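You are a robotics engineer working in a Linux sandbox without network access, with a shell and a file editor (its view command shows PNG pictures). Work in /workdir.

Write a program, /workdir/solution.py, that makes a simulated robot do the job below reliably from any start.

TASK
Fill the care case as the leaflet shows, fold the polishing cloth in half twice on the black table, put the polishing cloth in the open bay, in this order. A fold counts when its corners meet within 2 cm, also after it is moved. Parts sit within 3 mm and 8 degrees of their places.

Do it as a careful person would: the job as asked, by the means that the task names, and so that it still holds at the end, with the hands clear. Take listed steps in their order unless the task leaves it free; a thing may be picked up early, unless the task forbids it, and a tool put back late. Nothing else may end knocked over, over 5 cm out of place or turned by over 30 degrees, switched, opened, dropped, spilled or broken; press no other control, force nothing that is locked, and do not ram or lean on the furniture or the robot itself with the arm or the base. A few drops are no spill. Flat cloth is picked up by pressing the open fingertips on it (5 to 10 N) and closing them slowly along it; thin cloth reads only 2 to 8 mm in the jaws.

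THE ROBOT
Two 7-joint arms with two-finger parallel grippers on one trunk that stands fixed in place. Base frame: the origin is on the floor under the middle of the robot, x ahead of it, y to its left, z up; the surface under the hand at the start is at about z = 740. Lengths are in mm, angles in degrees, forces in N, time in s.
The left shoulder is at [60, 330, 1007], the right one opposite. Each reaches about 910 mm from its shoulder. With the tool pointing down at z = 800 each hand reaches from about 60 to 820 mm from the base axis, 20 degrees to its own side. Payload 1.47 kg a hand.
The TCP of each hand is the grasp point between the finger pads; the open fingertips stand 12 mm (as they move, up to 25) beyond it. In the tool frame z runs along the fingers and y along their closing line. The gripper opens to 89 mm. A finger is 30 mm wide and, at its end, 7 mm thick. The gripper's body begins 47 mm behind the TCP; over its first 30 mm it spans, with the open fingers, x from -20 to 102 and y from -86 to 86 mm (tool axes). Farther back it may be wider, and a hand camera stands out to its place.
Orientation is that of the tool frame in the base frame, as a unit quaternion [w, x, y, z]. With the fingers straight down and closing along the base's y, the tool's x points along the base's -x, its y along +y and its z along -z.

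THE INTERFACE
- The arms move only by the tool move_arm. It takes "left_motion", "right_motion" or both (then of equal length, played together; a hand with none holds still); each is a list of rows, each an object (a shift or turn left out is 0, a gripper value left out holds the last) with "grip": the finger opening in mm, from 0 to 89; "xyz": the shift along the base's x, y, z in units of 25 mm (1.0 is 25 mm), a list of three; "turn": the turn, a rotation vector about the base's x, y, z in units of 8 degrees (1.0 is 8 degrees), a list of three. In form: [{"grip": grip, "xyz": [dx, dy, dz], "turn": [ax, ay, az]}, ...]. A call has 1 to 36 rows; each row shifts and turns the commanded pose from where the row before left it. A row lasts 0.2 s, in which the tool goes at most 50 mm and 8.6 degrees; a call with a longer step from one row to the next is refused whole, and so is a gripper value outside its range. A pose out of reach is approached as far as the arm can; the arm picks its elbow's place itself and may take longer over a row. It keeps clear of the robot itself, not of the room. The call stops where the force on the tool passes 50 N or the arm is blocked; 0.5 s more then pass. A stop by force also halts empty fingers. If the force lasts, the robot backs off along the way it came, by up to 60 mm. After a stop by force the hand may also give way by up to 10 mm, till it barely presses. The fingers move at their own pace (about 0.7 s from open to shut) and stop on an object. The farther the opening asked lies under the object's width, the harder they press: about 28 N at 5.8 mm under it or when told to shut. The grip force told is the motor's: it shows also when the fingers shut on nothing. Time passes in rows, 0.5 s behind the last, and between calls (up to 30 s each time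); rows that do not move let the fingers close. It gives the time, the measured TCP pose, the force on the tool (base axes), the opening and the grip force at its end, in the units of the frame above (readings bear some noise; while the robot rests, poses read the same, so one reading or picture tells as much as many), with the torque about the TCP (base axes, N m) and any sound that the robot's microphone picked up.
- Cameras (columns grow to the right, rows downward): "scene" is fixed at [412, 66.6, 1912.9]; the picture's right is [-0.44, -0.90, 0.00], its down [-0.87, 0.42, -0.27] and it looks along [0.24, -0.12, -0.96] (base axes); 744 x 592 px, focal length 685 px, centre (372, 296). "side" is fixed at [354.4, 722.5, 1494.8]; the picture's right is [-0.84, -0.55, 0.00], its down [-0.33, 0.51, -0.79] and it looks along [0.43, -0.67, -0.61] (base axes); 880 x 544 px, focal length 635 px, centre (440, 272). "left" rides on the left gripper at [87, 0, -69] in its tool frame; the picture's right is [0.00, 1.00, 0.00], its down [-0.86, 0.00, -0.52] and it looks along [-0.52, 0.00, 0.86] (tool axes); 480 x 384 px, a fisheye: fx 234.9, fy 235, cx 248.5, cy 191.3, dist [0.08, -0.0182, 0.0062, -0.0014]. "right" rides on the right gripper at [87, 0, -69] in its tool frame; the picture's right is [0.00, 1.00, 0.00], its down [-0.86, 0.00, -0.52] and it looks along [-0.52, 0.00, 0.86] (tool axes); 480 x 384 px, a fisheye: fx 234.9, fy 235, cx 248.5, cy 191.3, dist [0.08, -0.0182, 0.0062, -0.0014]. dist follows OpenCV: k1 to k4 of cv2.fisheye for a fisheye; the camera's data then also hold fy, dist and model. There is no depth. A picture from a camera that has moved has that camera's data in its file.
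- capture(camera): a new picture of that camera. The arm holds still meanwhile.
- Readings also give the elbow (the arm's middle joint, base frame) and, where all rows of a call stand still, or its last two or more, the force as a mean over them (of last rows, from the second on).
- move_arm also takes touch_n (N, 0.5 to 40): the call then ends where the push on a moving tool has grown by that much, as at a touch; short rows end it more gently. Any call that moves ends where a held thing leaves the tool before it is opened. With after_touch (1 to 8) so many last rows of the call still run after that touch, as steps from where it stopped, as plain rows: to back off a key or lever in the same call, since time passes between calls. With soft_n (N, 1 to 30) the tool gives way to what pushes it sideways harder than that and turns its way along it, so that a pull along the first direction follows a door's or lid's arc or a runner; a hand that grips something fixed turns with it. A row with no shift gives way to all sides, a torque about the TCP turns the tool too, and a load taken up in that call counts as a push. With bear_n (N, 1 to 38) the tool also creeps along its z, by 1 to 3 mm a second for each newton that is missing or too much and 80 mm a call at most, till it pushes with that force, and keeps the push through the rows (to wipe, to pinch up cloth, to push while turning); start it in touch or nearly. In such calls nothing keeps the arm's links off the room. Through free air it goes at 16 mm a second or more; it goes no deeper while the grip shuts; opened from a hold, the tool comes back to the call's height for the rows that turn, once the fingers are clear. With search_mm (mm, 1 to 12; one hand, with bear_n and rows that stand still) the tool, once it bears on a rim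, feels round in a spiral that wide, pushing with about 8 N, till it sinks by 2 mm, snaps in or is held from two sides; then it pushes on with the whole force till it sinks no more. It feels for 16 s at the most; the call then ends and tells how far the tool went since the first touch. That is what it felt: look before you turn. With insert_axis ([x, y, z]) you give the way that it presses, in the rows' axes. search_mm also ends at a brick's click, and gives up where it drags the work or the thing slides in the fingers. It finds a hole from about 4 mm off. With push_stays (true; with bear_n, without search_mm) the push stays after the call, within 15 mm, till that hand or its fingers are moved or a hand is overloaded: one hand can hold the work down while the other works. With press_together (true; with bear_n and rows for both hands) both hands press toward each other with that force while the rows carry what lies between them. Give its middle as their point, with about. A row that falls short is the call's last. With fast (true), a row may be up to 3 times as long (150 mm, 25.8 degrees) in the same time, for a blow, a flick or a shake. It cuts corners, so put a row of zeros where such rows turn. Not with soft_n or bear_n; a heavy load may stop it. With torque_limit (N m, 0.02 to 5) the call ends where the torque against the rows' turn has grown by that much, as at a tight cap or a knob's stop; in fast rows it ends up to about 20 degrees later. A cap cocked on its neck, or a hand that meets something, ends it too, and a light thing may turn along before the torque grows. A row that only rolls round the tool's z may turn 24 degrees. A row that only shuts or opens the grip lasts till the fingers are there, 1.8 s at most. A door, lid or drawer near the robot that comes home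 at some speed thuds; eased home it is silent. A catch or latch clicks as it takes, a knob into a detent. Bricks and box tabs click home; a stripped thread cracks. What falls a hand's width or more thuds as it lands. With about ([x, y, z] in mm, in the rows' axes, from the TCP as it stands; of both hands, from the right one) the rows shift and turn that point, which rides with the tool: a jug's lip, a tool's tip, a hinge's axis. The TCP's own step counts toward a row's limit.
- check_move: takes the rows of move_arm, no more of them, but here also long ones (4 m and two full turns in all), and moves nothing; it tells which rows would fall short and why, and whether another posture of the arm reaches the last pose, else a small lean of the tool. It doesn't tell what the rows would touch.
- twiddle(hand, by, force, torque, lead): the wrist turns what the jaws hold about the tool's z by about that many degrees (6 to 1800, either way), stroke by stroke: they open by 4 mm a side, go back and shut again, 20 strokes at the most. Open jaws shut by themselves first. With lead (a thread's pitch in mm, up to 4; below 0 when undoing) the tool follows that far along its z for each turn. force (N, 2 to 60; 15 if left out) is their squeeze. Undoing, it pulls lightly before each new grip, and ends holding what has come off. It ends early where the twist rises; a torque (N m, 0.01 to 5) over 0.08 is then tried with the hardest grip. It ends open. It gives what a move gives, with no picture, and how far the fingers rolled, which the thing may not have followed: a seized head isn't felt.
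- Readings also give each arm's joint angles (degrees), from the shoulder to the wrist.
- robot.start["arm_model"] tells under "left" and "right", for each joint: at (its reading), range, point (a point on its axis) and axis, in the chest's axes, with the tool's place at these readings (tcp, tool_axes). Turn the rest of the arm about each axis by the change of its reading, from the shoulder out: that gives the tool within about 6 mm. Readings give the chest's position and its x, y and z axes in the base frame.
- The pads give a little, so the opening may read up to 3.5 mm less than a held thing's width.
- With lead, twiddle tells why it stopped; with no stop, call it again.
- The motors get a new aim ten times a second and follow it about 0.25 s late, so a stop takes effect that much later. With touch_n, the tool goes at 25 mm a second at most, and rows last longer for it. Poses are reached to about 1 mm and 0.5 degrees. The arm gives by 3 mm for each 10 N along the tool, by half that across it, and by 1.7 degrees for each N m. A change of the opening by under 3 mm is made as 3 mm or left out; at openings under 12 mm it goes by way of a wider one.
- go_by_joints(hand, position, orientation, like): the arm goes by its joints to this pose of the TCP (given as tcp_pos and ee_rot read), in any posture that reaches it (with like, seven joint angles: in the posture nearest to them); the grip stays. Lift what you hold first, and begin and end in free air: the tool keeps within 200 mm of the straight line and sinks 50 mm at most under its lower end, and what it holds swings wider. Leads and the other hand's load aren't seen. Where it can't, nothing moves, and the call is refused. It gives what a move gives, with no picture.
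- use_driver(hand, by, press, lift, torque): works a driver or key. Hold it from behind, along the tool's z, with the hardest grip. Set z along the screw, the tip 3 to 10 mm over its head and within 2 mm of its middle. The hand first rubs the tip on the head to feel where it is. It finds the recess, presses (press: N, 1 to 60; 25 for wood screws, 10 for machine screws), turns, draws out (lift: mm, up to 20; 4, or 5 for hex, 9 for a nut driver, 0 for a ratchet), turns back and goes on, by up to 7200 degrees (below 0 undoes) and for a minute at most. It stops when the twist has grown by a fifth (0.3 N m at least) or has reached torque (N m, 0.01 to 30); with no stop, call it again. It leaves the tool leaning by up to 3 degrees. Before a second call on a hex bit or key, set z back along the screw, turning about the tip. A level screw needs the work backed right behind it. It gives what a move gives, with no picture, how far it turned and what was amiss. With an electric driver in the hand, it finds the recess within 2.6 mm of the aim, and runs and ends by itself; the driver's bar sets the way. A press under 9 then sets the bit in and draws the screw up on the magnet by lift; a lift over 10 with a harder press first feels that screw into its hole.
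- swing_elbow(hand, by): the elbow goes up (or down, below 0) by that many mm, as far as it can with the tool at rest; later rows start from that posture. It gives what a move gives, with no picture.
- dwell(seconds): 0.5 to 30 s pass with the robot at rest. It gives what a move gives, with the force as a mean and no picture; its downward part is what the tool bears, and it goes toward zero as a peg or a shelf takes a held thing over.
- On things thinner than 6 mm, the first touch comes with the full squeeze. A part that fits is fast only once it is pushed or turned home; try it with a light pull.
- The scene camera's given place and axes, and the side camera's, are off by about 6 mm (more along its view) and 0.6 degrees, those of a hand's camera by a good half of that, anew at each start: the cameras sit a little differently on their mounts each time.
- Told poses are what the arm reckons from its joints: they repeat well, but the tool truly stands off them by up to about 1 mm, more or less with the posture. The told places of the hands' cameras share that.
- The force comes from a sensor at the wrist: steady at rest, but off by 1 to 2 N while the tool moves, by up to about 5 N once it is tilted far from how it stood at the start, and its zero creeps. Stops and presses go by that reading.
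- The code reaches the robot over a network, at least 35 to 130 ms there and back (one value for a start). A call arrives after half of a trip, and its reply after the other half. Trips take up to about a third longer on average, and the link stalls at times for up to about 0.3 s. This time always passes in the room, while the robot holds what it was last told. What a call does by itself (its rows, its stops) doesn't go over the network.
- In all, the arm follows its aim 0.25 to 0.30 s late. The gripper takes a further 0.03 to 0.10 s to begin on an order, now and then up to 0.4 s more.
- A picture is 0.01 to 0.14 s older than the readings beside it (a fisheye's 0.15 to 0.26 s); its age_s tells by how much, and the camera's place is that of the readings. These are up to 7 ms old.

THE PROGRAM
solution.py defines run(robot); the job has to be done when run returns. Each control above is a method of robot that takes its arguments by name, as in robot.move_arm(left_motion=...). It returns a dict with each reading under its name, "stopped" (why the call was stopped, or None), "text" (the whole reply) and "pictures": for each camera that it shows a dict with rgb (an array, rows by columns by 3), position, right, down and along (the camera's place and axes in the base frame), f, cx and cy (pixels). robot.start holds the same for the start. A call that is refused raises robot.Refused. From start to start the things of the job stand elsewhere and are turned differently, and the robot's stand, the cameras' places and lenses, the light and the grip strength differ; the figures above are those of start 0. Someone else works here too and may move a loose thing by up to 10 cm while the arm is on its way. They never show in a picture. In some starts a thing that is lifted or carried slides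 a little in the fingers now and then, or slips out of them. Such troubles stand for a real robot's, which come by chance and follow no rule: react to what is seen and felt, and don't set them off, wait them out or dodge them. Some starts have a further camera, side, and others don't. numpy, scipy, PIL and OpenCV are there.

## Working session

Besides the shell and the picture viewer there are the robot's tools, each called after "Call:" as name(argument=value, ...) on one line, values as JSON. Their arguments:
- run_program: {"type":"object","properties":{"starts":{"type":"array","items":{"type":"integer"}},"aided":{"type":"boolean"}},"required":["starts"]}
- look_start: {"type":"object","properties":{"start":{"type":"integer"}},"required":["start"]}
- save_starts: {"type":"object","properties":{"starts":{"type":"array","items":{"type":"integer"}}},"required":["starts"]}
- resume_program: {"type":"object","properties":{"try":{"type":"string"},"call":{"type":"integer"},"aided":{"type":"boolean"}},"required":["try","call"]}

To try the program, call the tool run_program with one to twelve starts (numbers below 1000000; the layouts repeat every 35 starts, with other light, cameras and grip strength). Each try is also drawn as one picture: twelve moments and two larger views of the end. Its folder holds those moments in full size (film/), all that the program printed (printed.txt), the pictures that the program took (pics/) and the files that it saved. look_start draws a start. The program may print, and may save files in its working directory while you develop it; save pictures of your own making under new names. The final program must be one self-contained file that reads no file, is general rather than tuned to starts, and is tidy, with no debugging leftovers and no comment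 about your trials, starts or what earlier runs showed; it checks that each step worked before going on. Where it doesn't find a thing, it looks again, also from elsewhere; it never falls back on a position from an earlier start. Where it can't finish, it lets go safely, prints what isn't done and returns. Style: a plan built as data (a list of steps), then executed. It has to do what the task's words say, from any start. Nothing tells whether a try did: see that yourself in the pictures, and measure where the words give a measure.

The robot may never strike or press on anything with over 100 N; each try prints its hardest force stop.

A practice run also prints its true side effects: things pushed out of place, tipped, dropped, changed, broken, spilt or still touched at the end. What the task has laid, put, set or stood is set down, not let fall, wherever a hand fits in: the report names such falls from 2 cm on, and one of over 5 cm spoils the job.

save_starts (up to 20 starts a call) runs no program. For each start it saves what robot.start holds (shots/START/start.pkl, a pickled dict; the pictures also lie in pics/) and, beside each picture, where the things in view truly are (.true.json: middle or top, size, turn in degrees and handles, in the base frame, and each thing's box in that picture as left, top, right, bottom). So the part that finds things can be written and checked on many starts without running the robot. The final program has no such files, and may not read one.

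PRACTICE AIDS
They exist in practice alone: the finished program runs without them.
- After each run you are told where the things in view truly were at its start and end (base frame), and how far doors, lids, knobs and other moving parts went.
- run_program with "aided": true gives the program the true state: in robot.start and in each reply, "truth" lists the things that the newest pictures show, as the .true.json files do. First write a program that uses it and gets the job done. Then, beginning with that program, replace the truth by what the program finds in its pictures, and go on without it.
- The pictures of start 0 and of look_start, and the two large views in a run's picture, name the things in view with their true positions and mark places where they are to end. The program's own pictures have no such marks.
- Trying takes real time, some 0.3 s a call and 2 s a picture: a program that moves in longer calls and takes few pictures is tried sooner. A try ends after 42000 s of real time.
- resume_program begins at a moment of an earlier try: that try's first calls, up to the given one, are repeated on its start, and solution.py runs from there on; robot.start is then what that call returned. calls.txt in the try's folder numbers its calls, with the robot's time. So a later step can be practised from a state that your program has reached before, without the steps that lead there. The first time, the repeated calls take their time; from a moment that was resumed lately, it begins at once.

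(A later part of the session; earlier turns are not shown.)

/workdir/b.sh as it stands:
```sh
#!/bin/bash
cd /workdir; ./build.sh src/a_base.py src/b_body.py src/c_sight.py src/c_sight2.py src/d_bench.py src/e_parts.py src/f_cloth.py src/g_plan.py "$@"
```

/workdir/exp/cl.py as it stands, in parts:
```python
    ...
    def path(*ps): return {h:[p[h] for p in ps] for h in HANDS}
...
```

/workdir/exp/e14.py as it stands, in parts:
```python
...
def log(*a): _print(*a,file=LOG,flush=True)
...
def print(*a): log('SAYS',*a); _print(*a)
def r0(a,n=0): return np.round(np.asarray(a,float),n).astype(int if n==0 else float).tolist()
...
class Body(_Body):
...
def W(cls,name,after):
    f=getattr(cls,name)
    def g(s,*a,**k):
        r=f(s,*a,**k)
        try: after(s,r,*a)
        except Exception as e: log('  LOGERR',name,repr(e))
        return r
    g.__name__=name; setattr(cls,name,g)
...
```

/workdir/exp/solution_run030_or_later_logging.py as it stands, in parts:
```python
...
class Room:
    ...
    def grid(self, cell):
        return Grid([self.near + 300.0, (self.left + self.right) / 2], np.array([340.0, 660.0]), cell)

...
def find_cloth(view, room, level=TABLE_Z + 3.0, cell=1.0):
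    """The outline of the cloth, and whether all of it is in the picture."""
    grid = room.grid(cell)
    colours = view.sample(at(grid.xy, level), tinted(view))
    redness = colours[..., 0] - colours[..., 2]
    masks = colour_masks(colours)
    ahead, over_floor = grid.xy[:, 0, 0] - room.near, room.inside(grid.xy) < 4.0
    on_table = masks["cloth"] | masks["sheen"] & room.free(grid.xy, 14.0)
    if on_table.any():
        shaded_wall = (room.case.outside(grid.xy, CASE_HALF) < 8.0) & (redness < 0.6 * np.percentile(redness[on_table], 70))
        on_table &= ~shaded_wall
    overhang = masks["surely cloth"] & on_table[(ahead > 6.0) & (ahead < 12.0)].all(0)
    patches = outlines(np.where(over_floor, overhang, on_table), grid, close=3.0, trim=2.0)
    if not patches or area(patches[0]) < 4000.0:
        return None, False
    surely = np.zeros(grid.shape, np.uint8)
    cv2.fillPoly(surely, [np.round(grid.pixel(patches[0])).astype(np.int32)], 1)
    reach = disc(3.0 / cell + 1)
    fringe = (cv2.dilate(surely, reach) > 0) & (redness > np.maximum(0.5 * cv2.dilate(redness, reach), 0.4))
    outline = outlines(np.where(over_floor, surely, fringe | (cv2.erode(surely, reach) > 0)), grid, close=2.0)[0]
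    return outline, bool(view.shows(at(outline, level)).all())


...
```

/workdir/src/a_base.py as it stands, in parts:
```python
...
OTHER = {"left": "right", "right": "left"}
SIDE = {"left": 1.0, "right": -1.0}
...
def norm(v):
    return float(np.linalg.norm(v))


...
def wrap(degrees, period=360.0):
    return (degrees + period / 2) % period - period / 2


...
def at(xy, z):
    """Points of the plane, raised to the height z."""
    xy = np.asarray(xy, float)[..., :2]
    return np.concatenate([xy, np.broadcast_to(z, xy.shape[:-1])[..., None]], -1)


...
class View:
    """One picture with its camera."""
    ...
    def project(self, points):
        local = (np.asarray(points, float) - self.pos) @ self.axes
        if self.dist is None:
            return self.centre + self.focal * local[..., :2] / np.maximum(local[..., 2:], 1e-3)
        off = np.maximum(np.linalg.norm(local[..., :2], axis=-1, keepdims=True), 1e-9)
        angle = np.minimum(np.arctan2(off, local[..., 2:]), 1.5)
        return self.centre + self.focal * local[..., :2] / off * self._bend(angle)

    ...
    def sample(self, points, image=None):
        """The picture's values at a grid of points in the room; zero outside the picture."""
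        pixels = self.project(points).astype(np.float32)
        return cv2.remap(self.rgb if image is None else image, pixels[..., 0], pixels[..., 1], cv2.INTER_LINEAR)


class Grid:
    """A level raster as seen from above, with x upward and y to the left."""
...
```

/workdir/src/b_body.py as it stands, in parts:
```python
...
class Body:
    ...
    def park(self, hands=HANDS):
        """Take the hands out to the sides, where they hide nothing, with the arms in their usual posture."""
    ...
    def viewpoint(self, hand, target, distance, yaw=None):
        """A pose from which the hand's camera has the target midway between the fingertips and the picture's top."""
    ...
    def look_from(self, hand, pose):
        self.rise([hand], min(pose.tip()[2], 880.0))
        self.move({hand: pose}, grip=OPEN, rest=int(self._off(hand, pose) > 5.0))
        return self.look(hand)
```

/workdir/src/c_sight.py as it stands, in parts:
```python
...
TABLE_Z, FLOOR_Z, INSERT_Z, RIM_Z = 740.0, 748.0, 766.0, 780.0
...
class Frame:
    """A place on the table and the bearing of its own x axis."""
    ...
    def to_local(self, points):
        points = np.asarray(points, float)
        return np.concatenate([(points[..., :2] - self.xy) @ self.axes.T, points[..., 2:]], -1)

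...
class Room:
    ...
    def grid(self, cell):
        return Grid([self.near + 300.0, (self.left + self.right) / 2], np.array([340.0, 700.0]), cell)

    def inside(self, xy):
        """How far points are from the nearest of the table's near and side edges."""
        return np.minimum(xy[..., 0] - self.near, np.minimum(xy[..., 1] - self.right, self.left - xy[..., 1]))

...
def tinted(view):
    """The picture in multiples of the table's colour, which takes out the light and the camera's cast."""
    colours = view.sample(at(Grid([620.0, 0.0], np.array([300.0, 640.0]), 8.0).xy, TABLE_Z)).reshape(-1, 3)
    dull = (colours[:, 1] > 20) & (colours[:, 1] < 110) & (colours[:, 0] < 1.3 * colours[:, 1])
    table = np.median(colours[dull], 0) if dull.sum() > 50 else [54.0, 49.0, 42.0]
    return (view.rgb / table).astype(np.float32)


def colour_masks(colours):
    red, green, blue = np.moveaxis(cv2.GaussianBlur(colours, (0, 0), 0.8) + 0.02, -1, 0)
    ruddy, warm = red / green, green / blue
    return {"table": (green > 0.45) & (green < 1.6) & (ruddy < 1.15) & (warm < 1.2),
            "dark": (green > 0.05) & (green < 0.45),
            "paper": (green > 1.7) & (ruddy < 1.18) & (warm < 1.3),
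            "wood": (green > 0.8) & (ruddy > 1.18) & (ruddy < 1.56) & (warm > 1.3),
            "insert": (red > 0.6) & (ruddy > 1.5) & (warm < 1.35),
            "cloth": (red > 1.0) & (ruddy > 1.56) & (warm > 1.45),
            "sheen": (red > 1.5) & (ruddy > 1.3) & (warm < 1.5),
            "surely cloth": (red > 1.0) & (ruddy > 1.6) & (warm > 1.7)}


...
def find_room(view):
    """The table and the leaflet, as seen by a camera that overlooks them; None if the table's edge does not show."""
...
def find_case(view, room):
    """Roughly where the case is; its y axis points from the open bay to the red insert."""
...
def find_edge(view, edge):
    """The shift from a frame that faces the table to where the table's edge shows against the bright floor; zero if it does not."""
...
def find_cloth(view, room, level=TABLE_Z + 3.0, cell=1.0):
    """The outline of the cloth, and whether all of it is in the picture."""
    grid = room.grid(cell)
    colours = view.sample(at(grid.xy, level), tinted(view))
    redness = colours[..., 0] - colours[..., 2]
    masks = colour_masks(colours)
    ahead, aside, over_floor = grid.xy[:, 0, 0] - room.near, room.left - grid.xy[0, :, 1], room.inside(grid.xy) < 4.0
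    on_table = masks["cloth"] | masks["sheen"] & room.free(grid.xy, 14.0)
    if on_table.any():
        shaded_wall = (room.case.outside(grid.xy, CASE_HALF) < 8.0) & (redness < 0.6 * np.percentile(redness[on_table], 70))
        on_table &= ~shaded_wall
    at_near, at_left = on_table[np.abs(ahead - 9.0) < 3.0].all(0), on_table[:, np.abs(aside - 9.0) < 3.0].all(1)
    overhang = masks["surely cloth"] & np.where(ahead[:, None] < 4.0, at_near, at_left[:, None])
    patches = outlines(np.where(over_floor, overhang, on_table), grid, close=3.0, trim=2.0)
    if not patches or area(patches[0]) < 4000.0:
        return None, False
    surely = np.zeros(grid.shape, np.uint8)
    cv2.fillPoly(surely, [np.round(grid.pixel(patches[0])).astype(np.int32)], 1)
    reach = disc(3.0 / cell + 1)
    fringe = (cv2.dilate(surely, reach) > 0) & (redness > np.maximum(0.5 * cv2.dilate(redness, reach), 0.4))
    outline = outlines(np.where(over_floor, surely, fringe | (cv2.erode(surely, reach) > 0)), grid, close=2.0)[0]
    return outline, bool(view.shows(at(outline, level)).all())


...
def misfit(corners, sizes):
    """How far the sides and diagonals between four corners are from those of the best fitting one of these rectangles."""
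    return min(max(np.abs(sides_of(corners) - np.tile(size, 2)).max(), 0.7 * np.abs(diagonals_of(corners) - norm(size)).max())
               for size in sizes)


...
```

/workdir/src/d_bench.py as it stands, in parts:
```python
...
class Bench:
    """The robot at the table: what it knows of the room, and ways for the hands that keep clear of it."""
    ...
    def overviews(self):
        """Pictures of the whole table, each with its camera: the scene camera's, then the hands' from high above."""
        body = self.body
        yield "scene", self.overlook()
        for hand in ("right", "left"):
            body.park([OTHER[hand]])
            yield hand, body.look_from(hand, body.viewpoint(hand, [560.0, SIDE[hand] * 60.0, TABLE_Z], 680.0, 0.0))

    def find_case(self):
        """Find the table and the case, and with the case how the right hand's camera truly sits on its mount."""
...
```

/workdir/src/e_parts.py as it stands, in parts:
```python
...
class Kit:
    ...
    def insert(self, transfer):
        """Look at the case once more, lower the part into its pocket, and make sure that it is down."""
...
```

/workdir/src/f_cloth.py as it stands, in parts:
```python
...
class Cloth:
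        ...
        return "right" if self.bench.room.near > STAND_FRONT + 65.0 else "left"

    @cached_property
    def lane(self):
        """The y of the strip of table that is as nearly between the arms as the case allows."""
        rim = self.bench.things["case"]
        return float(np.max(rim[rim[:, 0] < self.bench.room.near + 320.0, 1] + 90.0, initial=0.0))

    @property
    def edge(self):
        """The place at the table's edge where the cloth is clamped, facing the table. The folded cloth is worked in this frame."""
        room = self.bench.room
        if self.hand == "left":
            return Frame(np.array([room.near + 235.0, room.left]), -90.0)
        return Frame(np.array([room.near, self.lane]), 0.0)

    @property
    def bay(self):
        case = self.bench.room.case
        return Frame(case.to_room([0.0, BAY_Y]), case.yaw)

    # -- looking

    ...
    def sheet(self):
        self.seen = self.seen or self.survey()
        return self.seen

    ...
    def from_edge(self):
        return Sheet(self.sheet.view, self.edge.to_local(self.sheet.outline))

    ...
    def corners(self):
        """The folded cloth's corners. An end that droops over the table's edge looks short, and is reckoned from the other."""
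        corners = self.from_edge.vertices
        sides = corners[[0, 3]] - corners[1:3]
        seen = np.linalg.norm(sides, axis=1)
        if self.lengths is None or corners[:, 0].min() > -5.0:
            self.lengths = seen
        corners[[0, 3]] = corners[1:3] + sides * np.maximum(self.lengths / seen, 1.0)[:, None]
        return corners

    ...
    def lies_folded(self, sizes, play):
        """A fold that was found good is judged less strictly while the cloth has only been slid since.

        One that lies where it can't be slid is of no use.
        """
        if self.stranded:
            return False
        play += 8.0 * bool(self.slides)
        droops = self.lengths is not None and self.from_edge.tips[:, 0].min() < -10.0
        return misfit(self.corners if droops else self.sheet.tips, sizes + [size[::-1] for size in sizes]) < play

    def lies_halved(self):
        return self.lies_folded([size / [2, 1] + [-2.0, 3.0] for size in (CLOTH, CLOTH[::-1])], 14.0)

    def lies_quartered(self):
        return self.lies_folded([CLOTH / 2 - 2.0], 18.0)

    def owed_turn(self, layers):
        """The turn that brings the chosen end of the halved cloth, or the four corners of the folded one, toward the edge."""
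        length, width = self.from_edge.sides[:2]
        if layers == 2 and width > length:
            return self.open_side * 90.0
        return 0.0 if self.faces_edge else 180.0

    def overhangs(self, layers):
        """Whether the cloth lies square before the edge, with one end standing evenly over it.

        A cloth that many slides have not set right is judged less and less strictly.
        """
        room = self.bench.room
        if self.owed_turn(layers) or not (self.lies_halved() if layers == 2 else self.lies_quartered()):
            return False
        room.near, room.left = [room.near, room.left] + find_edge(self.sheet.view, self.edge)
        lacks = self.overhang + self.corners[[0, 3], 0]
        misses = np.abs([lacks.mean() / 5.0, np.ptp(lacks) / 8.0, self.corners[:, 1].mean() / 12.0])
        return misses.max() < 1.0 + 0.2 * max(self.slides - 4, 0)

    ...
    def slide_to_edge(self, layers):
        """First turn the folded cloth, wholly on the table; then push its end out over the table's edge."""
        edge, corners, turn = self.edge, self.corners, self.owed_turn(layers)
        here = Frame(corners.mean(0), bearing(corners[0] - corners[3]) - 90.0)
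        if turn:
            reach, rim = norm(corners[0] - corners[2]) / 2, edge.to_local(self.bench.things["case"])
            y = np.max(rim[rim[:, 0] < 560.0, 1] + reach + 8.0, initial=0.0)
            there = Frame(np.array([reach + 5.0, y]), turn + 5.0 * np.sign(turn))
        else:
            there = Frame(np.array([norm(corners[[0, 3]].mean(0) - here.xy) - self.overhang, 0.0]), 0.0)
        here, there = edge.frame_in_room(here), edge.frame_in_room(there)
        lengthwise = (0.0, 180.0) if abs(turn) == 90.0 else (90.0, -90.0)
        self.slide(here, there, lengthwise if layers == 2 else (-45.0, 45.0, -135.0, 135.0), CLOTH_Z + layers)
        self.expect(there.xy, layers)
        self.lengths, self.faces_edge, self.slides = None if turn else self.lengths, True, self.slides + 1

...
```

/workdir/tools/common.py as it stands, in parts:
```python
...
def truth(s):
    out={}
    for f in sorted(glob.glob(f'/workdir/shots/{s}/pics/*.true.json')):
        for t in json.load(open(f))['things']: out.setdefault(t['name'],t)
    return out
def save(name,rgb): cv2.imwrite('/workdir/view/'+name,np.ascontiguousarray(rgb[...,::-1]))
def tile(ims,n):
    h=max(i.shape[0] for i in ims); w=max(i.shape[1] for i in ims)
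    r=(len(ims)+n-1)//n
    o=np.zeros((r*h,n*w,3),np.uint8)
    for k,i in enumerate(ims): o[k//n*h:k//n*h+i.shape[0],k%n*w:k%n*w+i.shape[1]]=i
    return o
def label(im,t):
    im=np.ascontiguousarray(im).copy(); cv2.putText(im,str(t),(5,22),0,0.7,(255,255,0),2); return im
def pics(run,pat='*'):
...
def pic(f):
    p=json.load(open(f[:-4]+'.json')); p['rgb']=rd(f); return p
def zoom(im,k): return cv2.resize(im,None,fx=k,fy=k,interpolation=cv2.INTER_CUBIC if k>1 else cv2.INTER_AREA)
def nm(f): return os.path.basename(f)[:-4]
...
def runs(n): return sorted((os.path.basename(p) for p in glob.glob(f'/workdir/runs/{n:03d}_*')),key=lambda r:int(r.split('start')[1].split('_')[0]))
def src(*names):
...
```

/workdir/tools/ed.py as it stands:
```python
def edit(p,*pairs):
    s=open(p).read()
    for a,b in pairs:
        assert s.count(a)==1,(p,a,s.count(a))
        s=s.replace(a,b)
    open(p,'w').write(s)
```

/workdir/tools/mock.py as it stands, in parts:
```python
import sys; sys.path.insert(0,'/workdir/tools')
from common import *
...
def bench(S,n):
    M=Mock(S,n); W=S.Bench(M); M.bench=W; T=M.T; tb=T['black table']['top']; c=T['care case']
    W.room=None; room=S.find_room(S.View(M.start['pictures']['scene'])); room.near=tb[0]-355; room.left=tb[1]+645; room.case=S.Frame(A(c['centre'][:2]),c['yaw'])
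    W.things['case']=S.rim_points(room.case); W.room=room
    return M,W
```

```bash
cd /workdir && cat > tools/t_room2.py <<'E'
import sys; sys.path.insert(0,'/workdir/tools')
from common import *
S=src('a','c')
def rep(tag,v,n):
    t=truth(n%35); tb=t['black table']['top']; tc=t['care case']
    r=S.find_room(v)
    if r is None: print(tag,'NO ROOM'); return
    c=S.find_case(v,r)
    print(tag,'near',round(r.near-tb[0]+355),'r/l',round(r.right-tb[1]+645),round(r.left-tb[1]-645),'leaf',r.leaflet and (r.leaflet.xy.round().tolist(),round(r.leaflet.yaw)),'case',c and ((c.xy-tc['centre'][:2]).round().tolist(),round(S.wrap(c.yaw-tc['yaw']))))
    return r
for run in runs(32):
    n=int(run.split('start')[1]); f=[p for p in pics(run) if not nm(p).startswith('000')]
    for p in [f[0],f[1],f[3],f[4]]: r=rep(run[9:]+' '+nm(p),S.View(pic(p)),n)
    if n%35==29:
        for p in f[5:]:
            v=S.View(pic(p)); print([S.find_edge(v,S.Frame(np.array([430.,525.+d]),-90.)).round(1)[1]+d for d in (-24,-12,0,12,24)])
for run in runs(31):
    n=int(run.split('start')[1]); f=[p for p in pics(run,'*scene') if not nm(p).startswith('000')]
    if f: rep(run,S.View(pic(f[0])),n)
E
python tools/t_room2.py; sed -n 100,135p src/e_parts.py
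```

```text
0 004_scene near -5 r/l -17 9 leaf ([916.0, 38.0], 1) case ([-1.0, 6.0], 1)
0 006_right near 3 r/l -5 1 leaf None case ([-4.0, 1.0], 0)
0 012_right near 3 r/l -9 13 leaf None case ([-6.0, 3.0], 0)
0 016_left near 3 r/l -1 1 leaf None case ([2.0, 21.0], 1)
3 004_scene near -7 r/l -11 27 leaf ([710.0, 122.0], -11) case ([-5.0, -3.0], 0)
3 006_right near 1 r/l -3 -13 leaf ([712.0, 132.0], -11) case ([-4.0, -1.0], 0)
3 012_right near -3 r/l -7 -1 leaf ([712.0, 130.0], -11) case ([-3.0, 1.0], -1)
3 016_left near 5 r/l 1 15 leaf ([716.0, 122.0], -11) case ([2.0, 10.0], 0)
8 005_scene near -7 r/l -19 -9 leaf ([892.0, 42.0], 0) case ([1.0, -11.0], 1)
8 007_right near 1 r/l 5 23 leaf None case ([4.0, 9.0], 0)
8 013_right near 1 r/l 5 39 leaf None case ([6.0, 10.0], 0)
8 017_left near 5 r/l -15 3 leaf None case ([3.0, 11.0], 0)
14 004_scene near -1 r/l -55 15 leaf ([798.0, -228.0], 3) case ([-4.0, 24.0], 0)
14 006_right near 3 r/l -7 7 leaf None case ([1.0, 3.0], 0)
14 012_right near 3 r/l -15 7 leaf ([804.0, -236.0], 3) case ([2.0, 3.0], 0)
14 016_left near 3 r/l -3 15 leaf ([802.0, -242.0], 2) case ([-0.0, 19.0], 0)
21 004_scene near -9 r/l -19 -13 leaf ([838.0, -98.0], 2) case ([-6.0, -10.0], 0)
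21 006_right near -1 r/l -7 -5 leaf None case ([-3.0, 0.0], 0)
21 012_right near -1 r/l -19 3 leaf ([848.0, -96.0], 2) case ([-6.0, 1.0], 0)
21 016_left near 3 r/l -31 -1 leaf None case None
25 003_scene near 13 r/l 5 15 leaf ([842.0, -12.0], 9) case ([12.0, 13.0], -1)
25 005_right near -3 r/l -3 -9 leaf None case ([-5.0, -0.0], -1)
25 011_right near -3 r/l -7 7 leaf ([826.0, -14.0], 9) case ([-3.0, -1.0], -1)
25 015_left near 5 r/l -15 -1 leaf None case ([2.0, 4.0], 0)
64 004_scene near 5 r/l 85 -13 leaf ([674.0, -136.0], -1) case ([8.0, -15.0], 0)
64 006_right near 1 r/l -11 19 leaf ([680.0, -144.0], -1) case ([7.0, 4.0], 0)
64 012_right near 1 r/l -15 19 leaf ([680.0, -148.0], 0) case ([6.0, 3.0], 0)
64 016_left near 1 r/l -3 11 leaf ([672.0, -156.0], 0) case None
[np.float64(-24.0), np.float64(14.899999999999999), np.float64(16.6), np.float64(16.1), np.float64(17.1)]
[np.float64(-24.0), np.float64(12.8), np.float64(10.7), np.float64(13.4), np.float64(13.0)]
[np.float64(-24.0), np.float64(-12.0), np.float64(19.9), np.float64(19.9), np.float64(19.9)]
239 004_scene near 21 r/l -3 -5 leaf ([688.0, -150.0], -1) case ([31.0, -4.0], -1)
239 006_right near 1 r/l -3 7 leaf ([672.0, -146.0], 0) case ([3.0, 8.0], 0)
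239 012_right near 1 r/l -3 11 leaf ([672.0, -144.0], 0) case ([2.0, 8.0], 0)
239 016_left near 1 r/l -27 -5 leaf ([676.0, -172.0], 0) case None
[np.float64(4.300000000000001), np.float64(6.0), np.float64(5.9), np.float64(6.2), np.float64(6.100000000000001)]
[np.float64(4.600000000000001), np.float64(6.399999999999999), np.float64(6.2), np.float64(6.8), np.float64(6.699999999999999)]
[np.float64(3.3999999999999986), np.float64(4.0), np.float64(4.0), np.float64(3.9000000000000004), np.float64(4.100000000000001)]
031_start239 near 21 r/l -3 -5 leaf ([688.0, -150.0], -1) case ([31.0, -4.0], -1)
031_start240 near 7 r/l -13 13 leaf ([824.0, 24.0], -9) case ([12.0, -4.0], 0)
031_start241 near -11 r/l 7 17 leaf ([838.0, 48.0], 4) case ([-7.0, 12.0], 0)
031_start242 near 5 r/l 5 7 leaf ([864.0, 106.0], 1) case ([3.0, 9.0], 0)
031_start243 near 3 r/l -21 5 leaf ([774.0, 4.0], -2) case ([1.0, 9.0], 1)
031_start244 near -9 r/l -17 -7 leaf ([908.0, -34.0], 6) case ([-10.0, -6.0], -1)
031_start245 near -5 r/l -1 17 leaf ([916.0, 44.0], -1) case ([-5.0, 6.0], 1)
031_start246 near -3 r/l 1 7 leaf ([894.0, -8.0], -2) case ([-0.0, 6.0], 1)
031_start247 near -21 r/l -17 1 leaf ([882.0, 138.0], 5) case ([-23.0, -1.0], 0)
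031_start249 near -7 r/l 23 25 leaf ([778.0, 72.0], -5) case ([-8.0, 22.0], 1)
031_start250 near -19 r/l -25 -3 leaf ([754.0, 120.0], -5) case ([-16.0, -18.0], 1)
031_start251 near -5 r/l -13 13 leaf ([800.0, 20.0], 0) case ([-6.0, 7.0], 0)
            if before is None:
                trusted = find.likeness > (0.7 if doubted else LEAST_LIKENESS)
            else:
                trusted = near and not doubted and find.likeness > SURE_LIKENESS and norm(before.pos - view.pos) < 420.0
            if trusted:
                self.note(part, find.placement)
        return sight

    def views_of_table(self):
        """Pictures from the scene camera and from the hands, first of where a part was lost."""
        body, room = self.body, self.bench.room
        spots = [(np.array([room.near + ahead, room.left - aside]), 400.0) for aside in range(210, 1200, 290)
                 for ahead in (130.0, 340.0)]
        if self.lost_at is not None:
            spots = [(self.lost_at, 330.0)] + sorted(spots, key=lambda spot: norm(spot[0] - self.lost_at))
        for i, (xy, distance) in enumerate(spots):
            if i == (self.lost_at is not None):
                yield self.bench.overlook()
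            hand = "left" if xy[1] > 0.0 else "right"
            pose = body.viewpoint(hand, at(xy, TABLE_Z), distance)
            if body.spans(hand, pose) and self.bench.clearance(pose, OPEN) > 10.0:
                body.park([OTHER[hand]])
                yield body.look_from(hand, pose)

    def take_stock(self):
        """Find the heap of cloth and the parts, before anything is carried past them."""
        for i, view in enumerate(itertools.islice(self.views_of_table(), 7)):
            self.scan(view)
            if i == 0:
                self.heap = heap_points(find_cloth(view, self.bench.room, TABLE_Z + 12.0, 3.0)[0])
            if i >= 2 and len(self.places) == len(self.bench.missing):
                break

    def search(self, part):
        for view in self.views_of_table():
            self.scan(view, part if part in self.upset else None)
```

```bash
cd /workdir && python - <<'E'
import sys; sys.path.insert(0,'tools')
from common import *
S=src('a','c'); ims=[]
for run in ('032_start64','032_start239'):
    f=[p for p in pics(run) if not nm(p).startswith('000')][5:]
    T=truth(29)
    for p in f:
        v=S.View(pic(p)); im=zoom(v.rgb,1.0)
        for n,t in T.items():
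            if 'centre' in t and n not in('care case','polishing cloth','care kit leaflet'):
                c=np.array(t['centre'],float); c[2]=2*c[2]-740; cv2.circle(im,tuple(np.round(v.project(c)).astype(int).tolist()),2,(255,0,255),-1)
        for x in range(195,905,20): cv2.circle(im,tuple(np.round(v.project([x,525,740])).astype(int).tolist()),1,(0,255,255),-1)
        for y in range(0,525,20): cv2.circle(im,tuple(np.round(v.project([195,y,740])).astype(int).tolist()),1,(0,255,255),-1)
        ims.append(label(im,run[9:]))
save('a.png',tile(ims,3))
E
```

```text
(no output)
```

View /workdir/view/a.png

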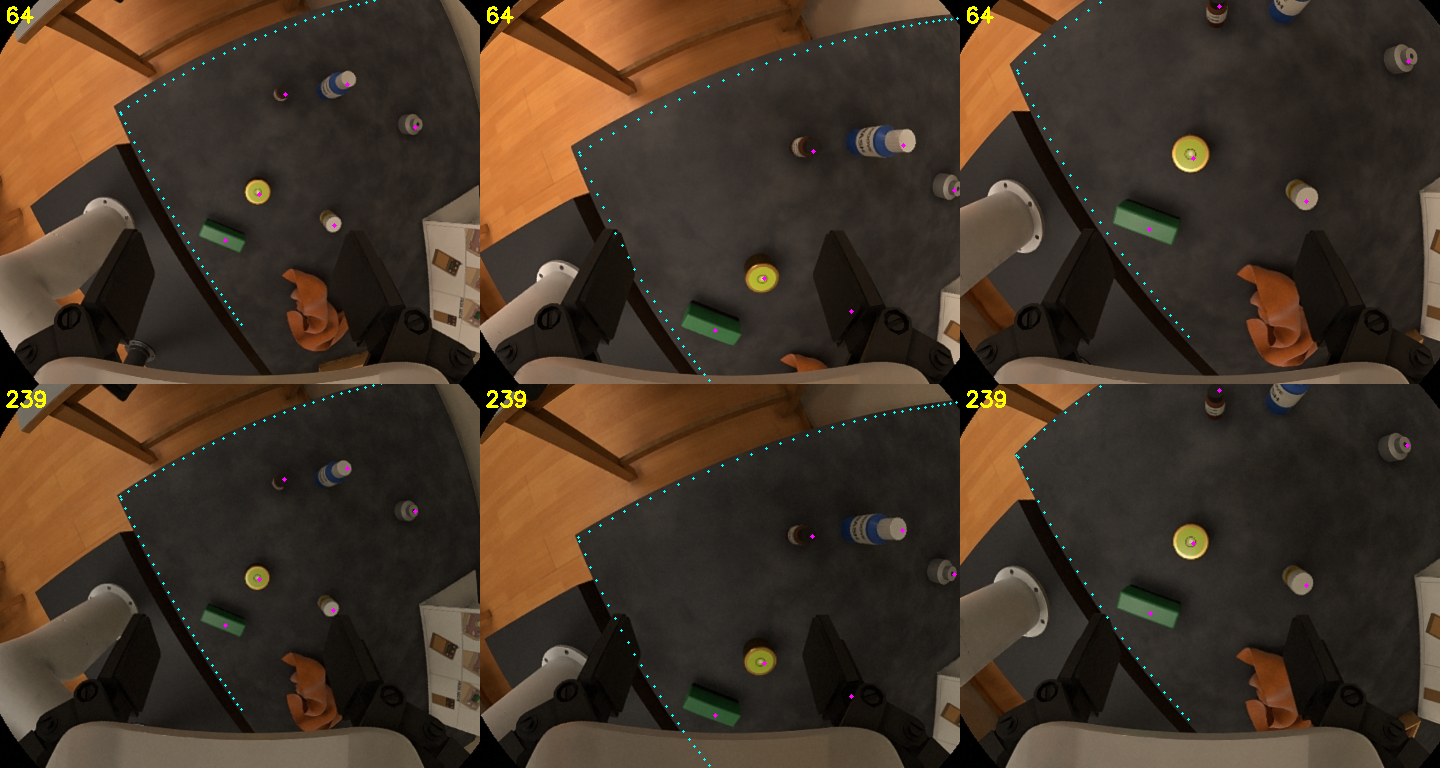

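```bash
cd /workdir && python - <<'E'
import sys; sys.path.insert(0,'tools')
from ed import edit
edit('src/d_bench.py',
('''        for hand in ("right", "left"):
            body.park([OTHER[hand]])
            yield hand, body.look_from(hand, body.viewpoint(hand, [560.0, SIDE[hand] * 60.0, TABLE_Z], 680.0, 0.0))
''','''        for hand, ahead in (("right", 630.0), ("right", 520.0), ("left", 580.0)):
            body.park([OTHER[hand]])
            yield hand, body.look_from(hand, body.viewpoint(hand, [ahead, -60.0, TABLE_Z], 700.0, 0.0))
'''),
('''        body = self.body
        for camera, view in self.overviews():
            room = find_room(view)
            rough = room and find_case(view, room)
            if rough:
                break
''','''        body, leaflet = self.body, None
        for camera, view in self.overviews():
            room = find_room(view)
            if room is None:
                continue
            room.leaflet = leaflet = room.leaflet or leaflet
            rough = find_case(view, room)
            if rough is not None:
                break
'''))
from common import *
S=src('a','c')
for run in ('032_start64','032_start239'):
    for p in [p for p in pics(run) if not nm(p).startswith('000')][5:7]:
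        v=S.View(pic(p)); g=S.Grid([430,580],np.array([120,35]),1.)
        c=v.sample(S.at(g.xy,743),S.tinted(v)); m=S.colour_masks(c)
        print(run,m['surely cloth'].mean().round(2),m['cloth'].mean().round(2),np.percentile(c[...,0]/c[...,1],[10,50,90]).round(2),np.percentile(c[...,1]/c[...,2],[10,50,90]).round(2),np.percentile(c[...,0],[10,50,90]).round(2))
E
cat > exp/e15.py <<'E'
N=int(os.getcwd().split('start')[1].split('_')[0])
_ov=Bench.overviews
def ov(s):
    for k,(c,v) in enumerate(_ov(s)):
        if k>={99:1,134:2,38:1,73:3}.get(N,0): log('OVERVIEW',k,c); yield c,v
Bench.overviews=ov
def tr(s):
    t={x['name']:x for x in s.body.last_truth}.get('polishing cloth')
    if t:
        c=np.array(t['own_corners']); return f"TRUE {r0([norm(a-b) for a,b in itertools.combinations(c,2)])} local {r0(s.edge.to_local(c)-[0,0,740])}"
class Spy:
    def __init__(s,r): s.r=r
    def __getattr__(s,k): return getattr(s.r,k)
    def capture(s,**k):
        r=s.r.capture(**k); BB.last_truth=r.get('truth',[]); return r
_run=run
def run(robot): _run(Spy(robot))
W(Cloth,'survey',lambda s,r:s.layers>1 and log('   ',tr(s)))
W(Cloth,'far_end',lambda s,r,*a:log('   ',tr(s)))
E
./b.sh exp/e14.py exp/e15.py; timeout 250 python tools/dry.py 29 2>&1 | tail -3 | cut -c1-400
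```

```text
032_start64 0.22 0.43 [nan nan nan] [nan nan nan] [1.47 2.22 3.11]
032_start64 0.15 0.34 [nan nan nan] [nan nan nan] [1.47 2.14 2.99]
032_start239 0.34 0.53 [nan nan nan] [nan nan nan] [1.48 2.29 3.15]
032_start239 0.35 0.6 [nan nan nan] [nan nan nan] [1.55 2.34 3.26]
All done.
29 ['LANDINGS [(90.0, 180, -13, [-4, -19]), (270.0, 180, -193, [-4, -19])]', 'SAYS All done.'] {}
<stdin>:33: RuntimeWarning: invalid value encountered in divide
```

```bash
cd /workdir && python - <<'E'
import sys; sys.path.insert(0,'tools')
from ed import edit
edit('src/c_sight.py',
('np.array([340.0, 700.0]), cell)','np.array([340.0, 660.0]), cell)'),
('''    ahead, aside, over_floor = grid.xy[:, 0, 0] - room.near, room.left - grid.xy[0, :, 1], room.inside(grid.xy) < 4.0
''','''    ahead, over_floor = grid.xy[:, 0, 0] - room.near, room.inside(grid.xy) < 4.0
'''),
('''    at_near, at_left = on_table[np.abs(ahead - 9.0) < 3.0].all(0), on_table[:, np.abs(aside - 9.0) < 3.0].all(1)
    overhang = masks["surely cloth"] & np.where(ahead[:, None] < 4.0, at_near, at_left[:, None])
''','''    overhang = masks["surely cloth"] & (ahead[:, None] < 4.0) & on_table[(ahead > 6.0) & (ahead < 12.0)].all(0)
'''),
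('''"""The outline of the cloth, and whether all of it is in the picture."""''','''"""The outline of the cloth, cut off at the table's side edges, and whether all of it is in the picture."""'''))
edit('src/f_cloth.py',
('''An end that droops over the table's edge looks short,''','''An end that stands over the table's edge looks short,'''),
('''corners[:, 0].min() > -5.0:''','''not self.at_edge:'''),
('''    @property
    def corners(self):
''','''    @property
    def at_edge(self):
        return self.from_edge.tips[:, 0].min() < (8.0 if self.hand == "left" else -5.0)

    @property
    def corners(self):
'''),
('''        droops = self.lengths is not None and self.from_edge.tips[:, 0].min() < -10.0
        return misfit(self.corners if droops else self.sheet.tips, sizes + [size[::-1] for size in sizes]) < play
''','''        corners = self.corners if self.lengths is not None and self.at_edge else self.sheet.tips
        return misfit(corners, sizes + [size[::-1] for size in sizes]) < play
'''),
('''        if self.owed_turn(layers) or not (self.lies_halved() if layers == 2 else self.lies_quartered()):
            return False
        room.near, room.left = [room.near, room.left] + find_edge(self.sheet.view, self.edge)
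''','''        room.near, room.left = [room.near, room.left] + find_edge(self.sheet.view, self.edge)
        if self.owed_turn(layers) or not (self.lies_halved() if layers == 2 else self.lies_quartered()):
            return False
'''),
('''"""First turn the folded cloth, wholly on the table; then push its end out over the table's edge."""''','''"""First bring the folded cloth up to the edge and turn it, wholly on the table; then push its end out over the edge."""'''),
('''        if turn:
            reach, rim''','''        if turn or here.xy[0] > 380.0:
            reach, rim'''))
E
./b.sh exp/e14.py exp/e15.py; for sd in 1 -1; do SIDE=$sd TAIL=1500 timeout 250 python tools/dry.py 29 2>&1 | tail -22 | cut -c1-200; done;  timeout 200 python tools/dry.py 5 2>&1 | tail -6 | cut -c1-400
```

```text
    None
DID fold the cloth again t174 r3
SEEN 4 [143, 153, 143, 152] whole [143, 153, 143, 152] D -1 0.24 pic 8 t183 r3
    None
SLID (4,)
SEEN 4 [142, 153, 143, 153] whole [142, 153, 143, 153] D 1 0.24 pic 9 t211 r3
    None
SLID (4,)
SEEN 4 [143, 127, 143, 128] whole [143, 127, 143, 128] D -1 0.2 pic 10 t235 r4
    None
OVERHANGS [[-21, 71], [132, 71], [132, -72], [-21, -72]] edge [430.0, 525.0]
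OVERHANGS [[-21, 71], [132, 71], [132, -72], [-21, -72]] edge [430.0, 525.0]
LANDINGS [(90.0, 180, -13, [-4, -19]), (270.0, 180, -193, [-4, -19])]
LEAN (32, 0) ['left']
LEAN (32, 0) ['left']
CLAMP (0, 32) {'left': ([-37, 90], 4.3)}
DID put the cloth in the bay t268 r4
SEEN 4 [151, 142, 152, 143] whole [151, 142, 152, 143] D 0 0.23 pic 11 t276 r5
    None
SAYS All done.

29 ['LANDINGS [(90.0, 180, -13, [-4, -19]), (270.0, 180, -193, [-4, -19])]', 'SAYS All done.'] {}
    None
DID fold the cloth again t177 r3
SEEN 4 [143, 153, 143, 152] whole [143, 153, 143, 152] D -1 0.24 pic 8 t186 r3
    None
SLID (4,)
SEEN 4 [142, 153, 143, 153] whole [142, 153, 143, 153] D 1 0.24 pic 9 t214 r3
    None
SLID (4,)
SEEN 4 [143, 127, 143, 128] whole [143, 127, 143, 128] D -1 0.2 pic 10 t238 r4
    None
OVERHANGS [[-21, 71], [132, 71], [132, -72], [-21, -72]] edge [430.0, 525.0]
OVERHANGS [[-21, 71], [132, 71], [132, -72], [-21, -72]] edge [430.0, 525.0]
LANDINGS [(90.0, 0, -193, [0, -22]), (270.0, 0, -13, [0, -22])]
LEAN (32, 0) ['left']
LEAN (32, 0) ['left']
CLAMP (0, 32) {'left': ([36, 90], 4.3)}
DID put the cloth in the bay t271 r4
SEEN 4 [151, 142, 152, 143] whole [151, 142, 152, 143] D 0 0.23 pic 11 t281 r5
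    None
SAYS All done.

29 ['LANDINGS [(90.0, 0, -193, [0, -22]), (270.0, 0, -13, [0, -22])]', 'SAYS All done.'] {'left stretch@unclamp': 647}
All done.
5 ['LANDINGS [(90.0, 0, 47, [15, -14]), (-90.0, 0, -133, [15, -14])]', 'SAYS All done.'] {'close@quarter': 1, 'close@unclamp': 1, 'close@park': 1}
```

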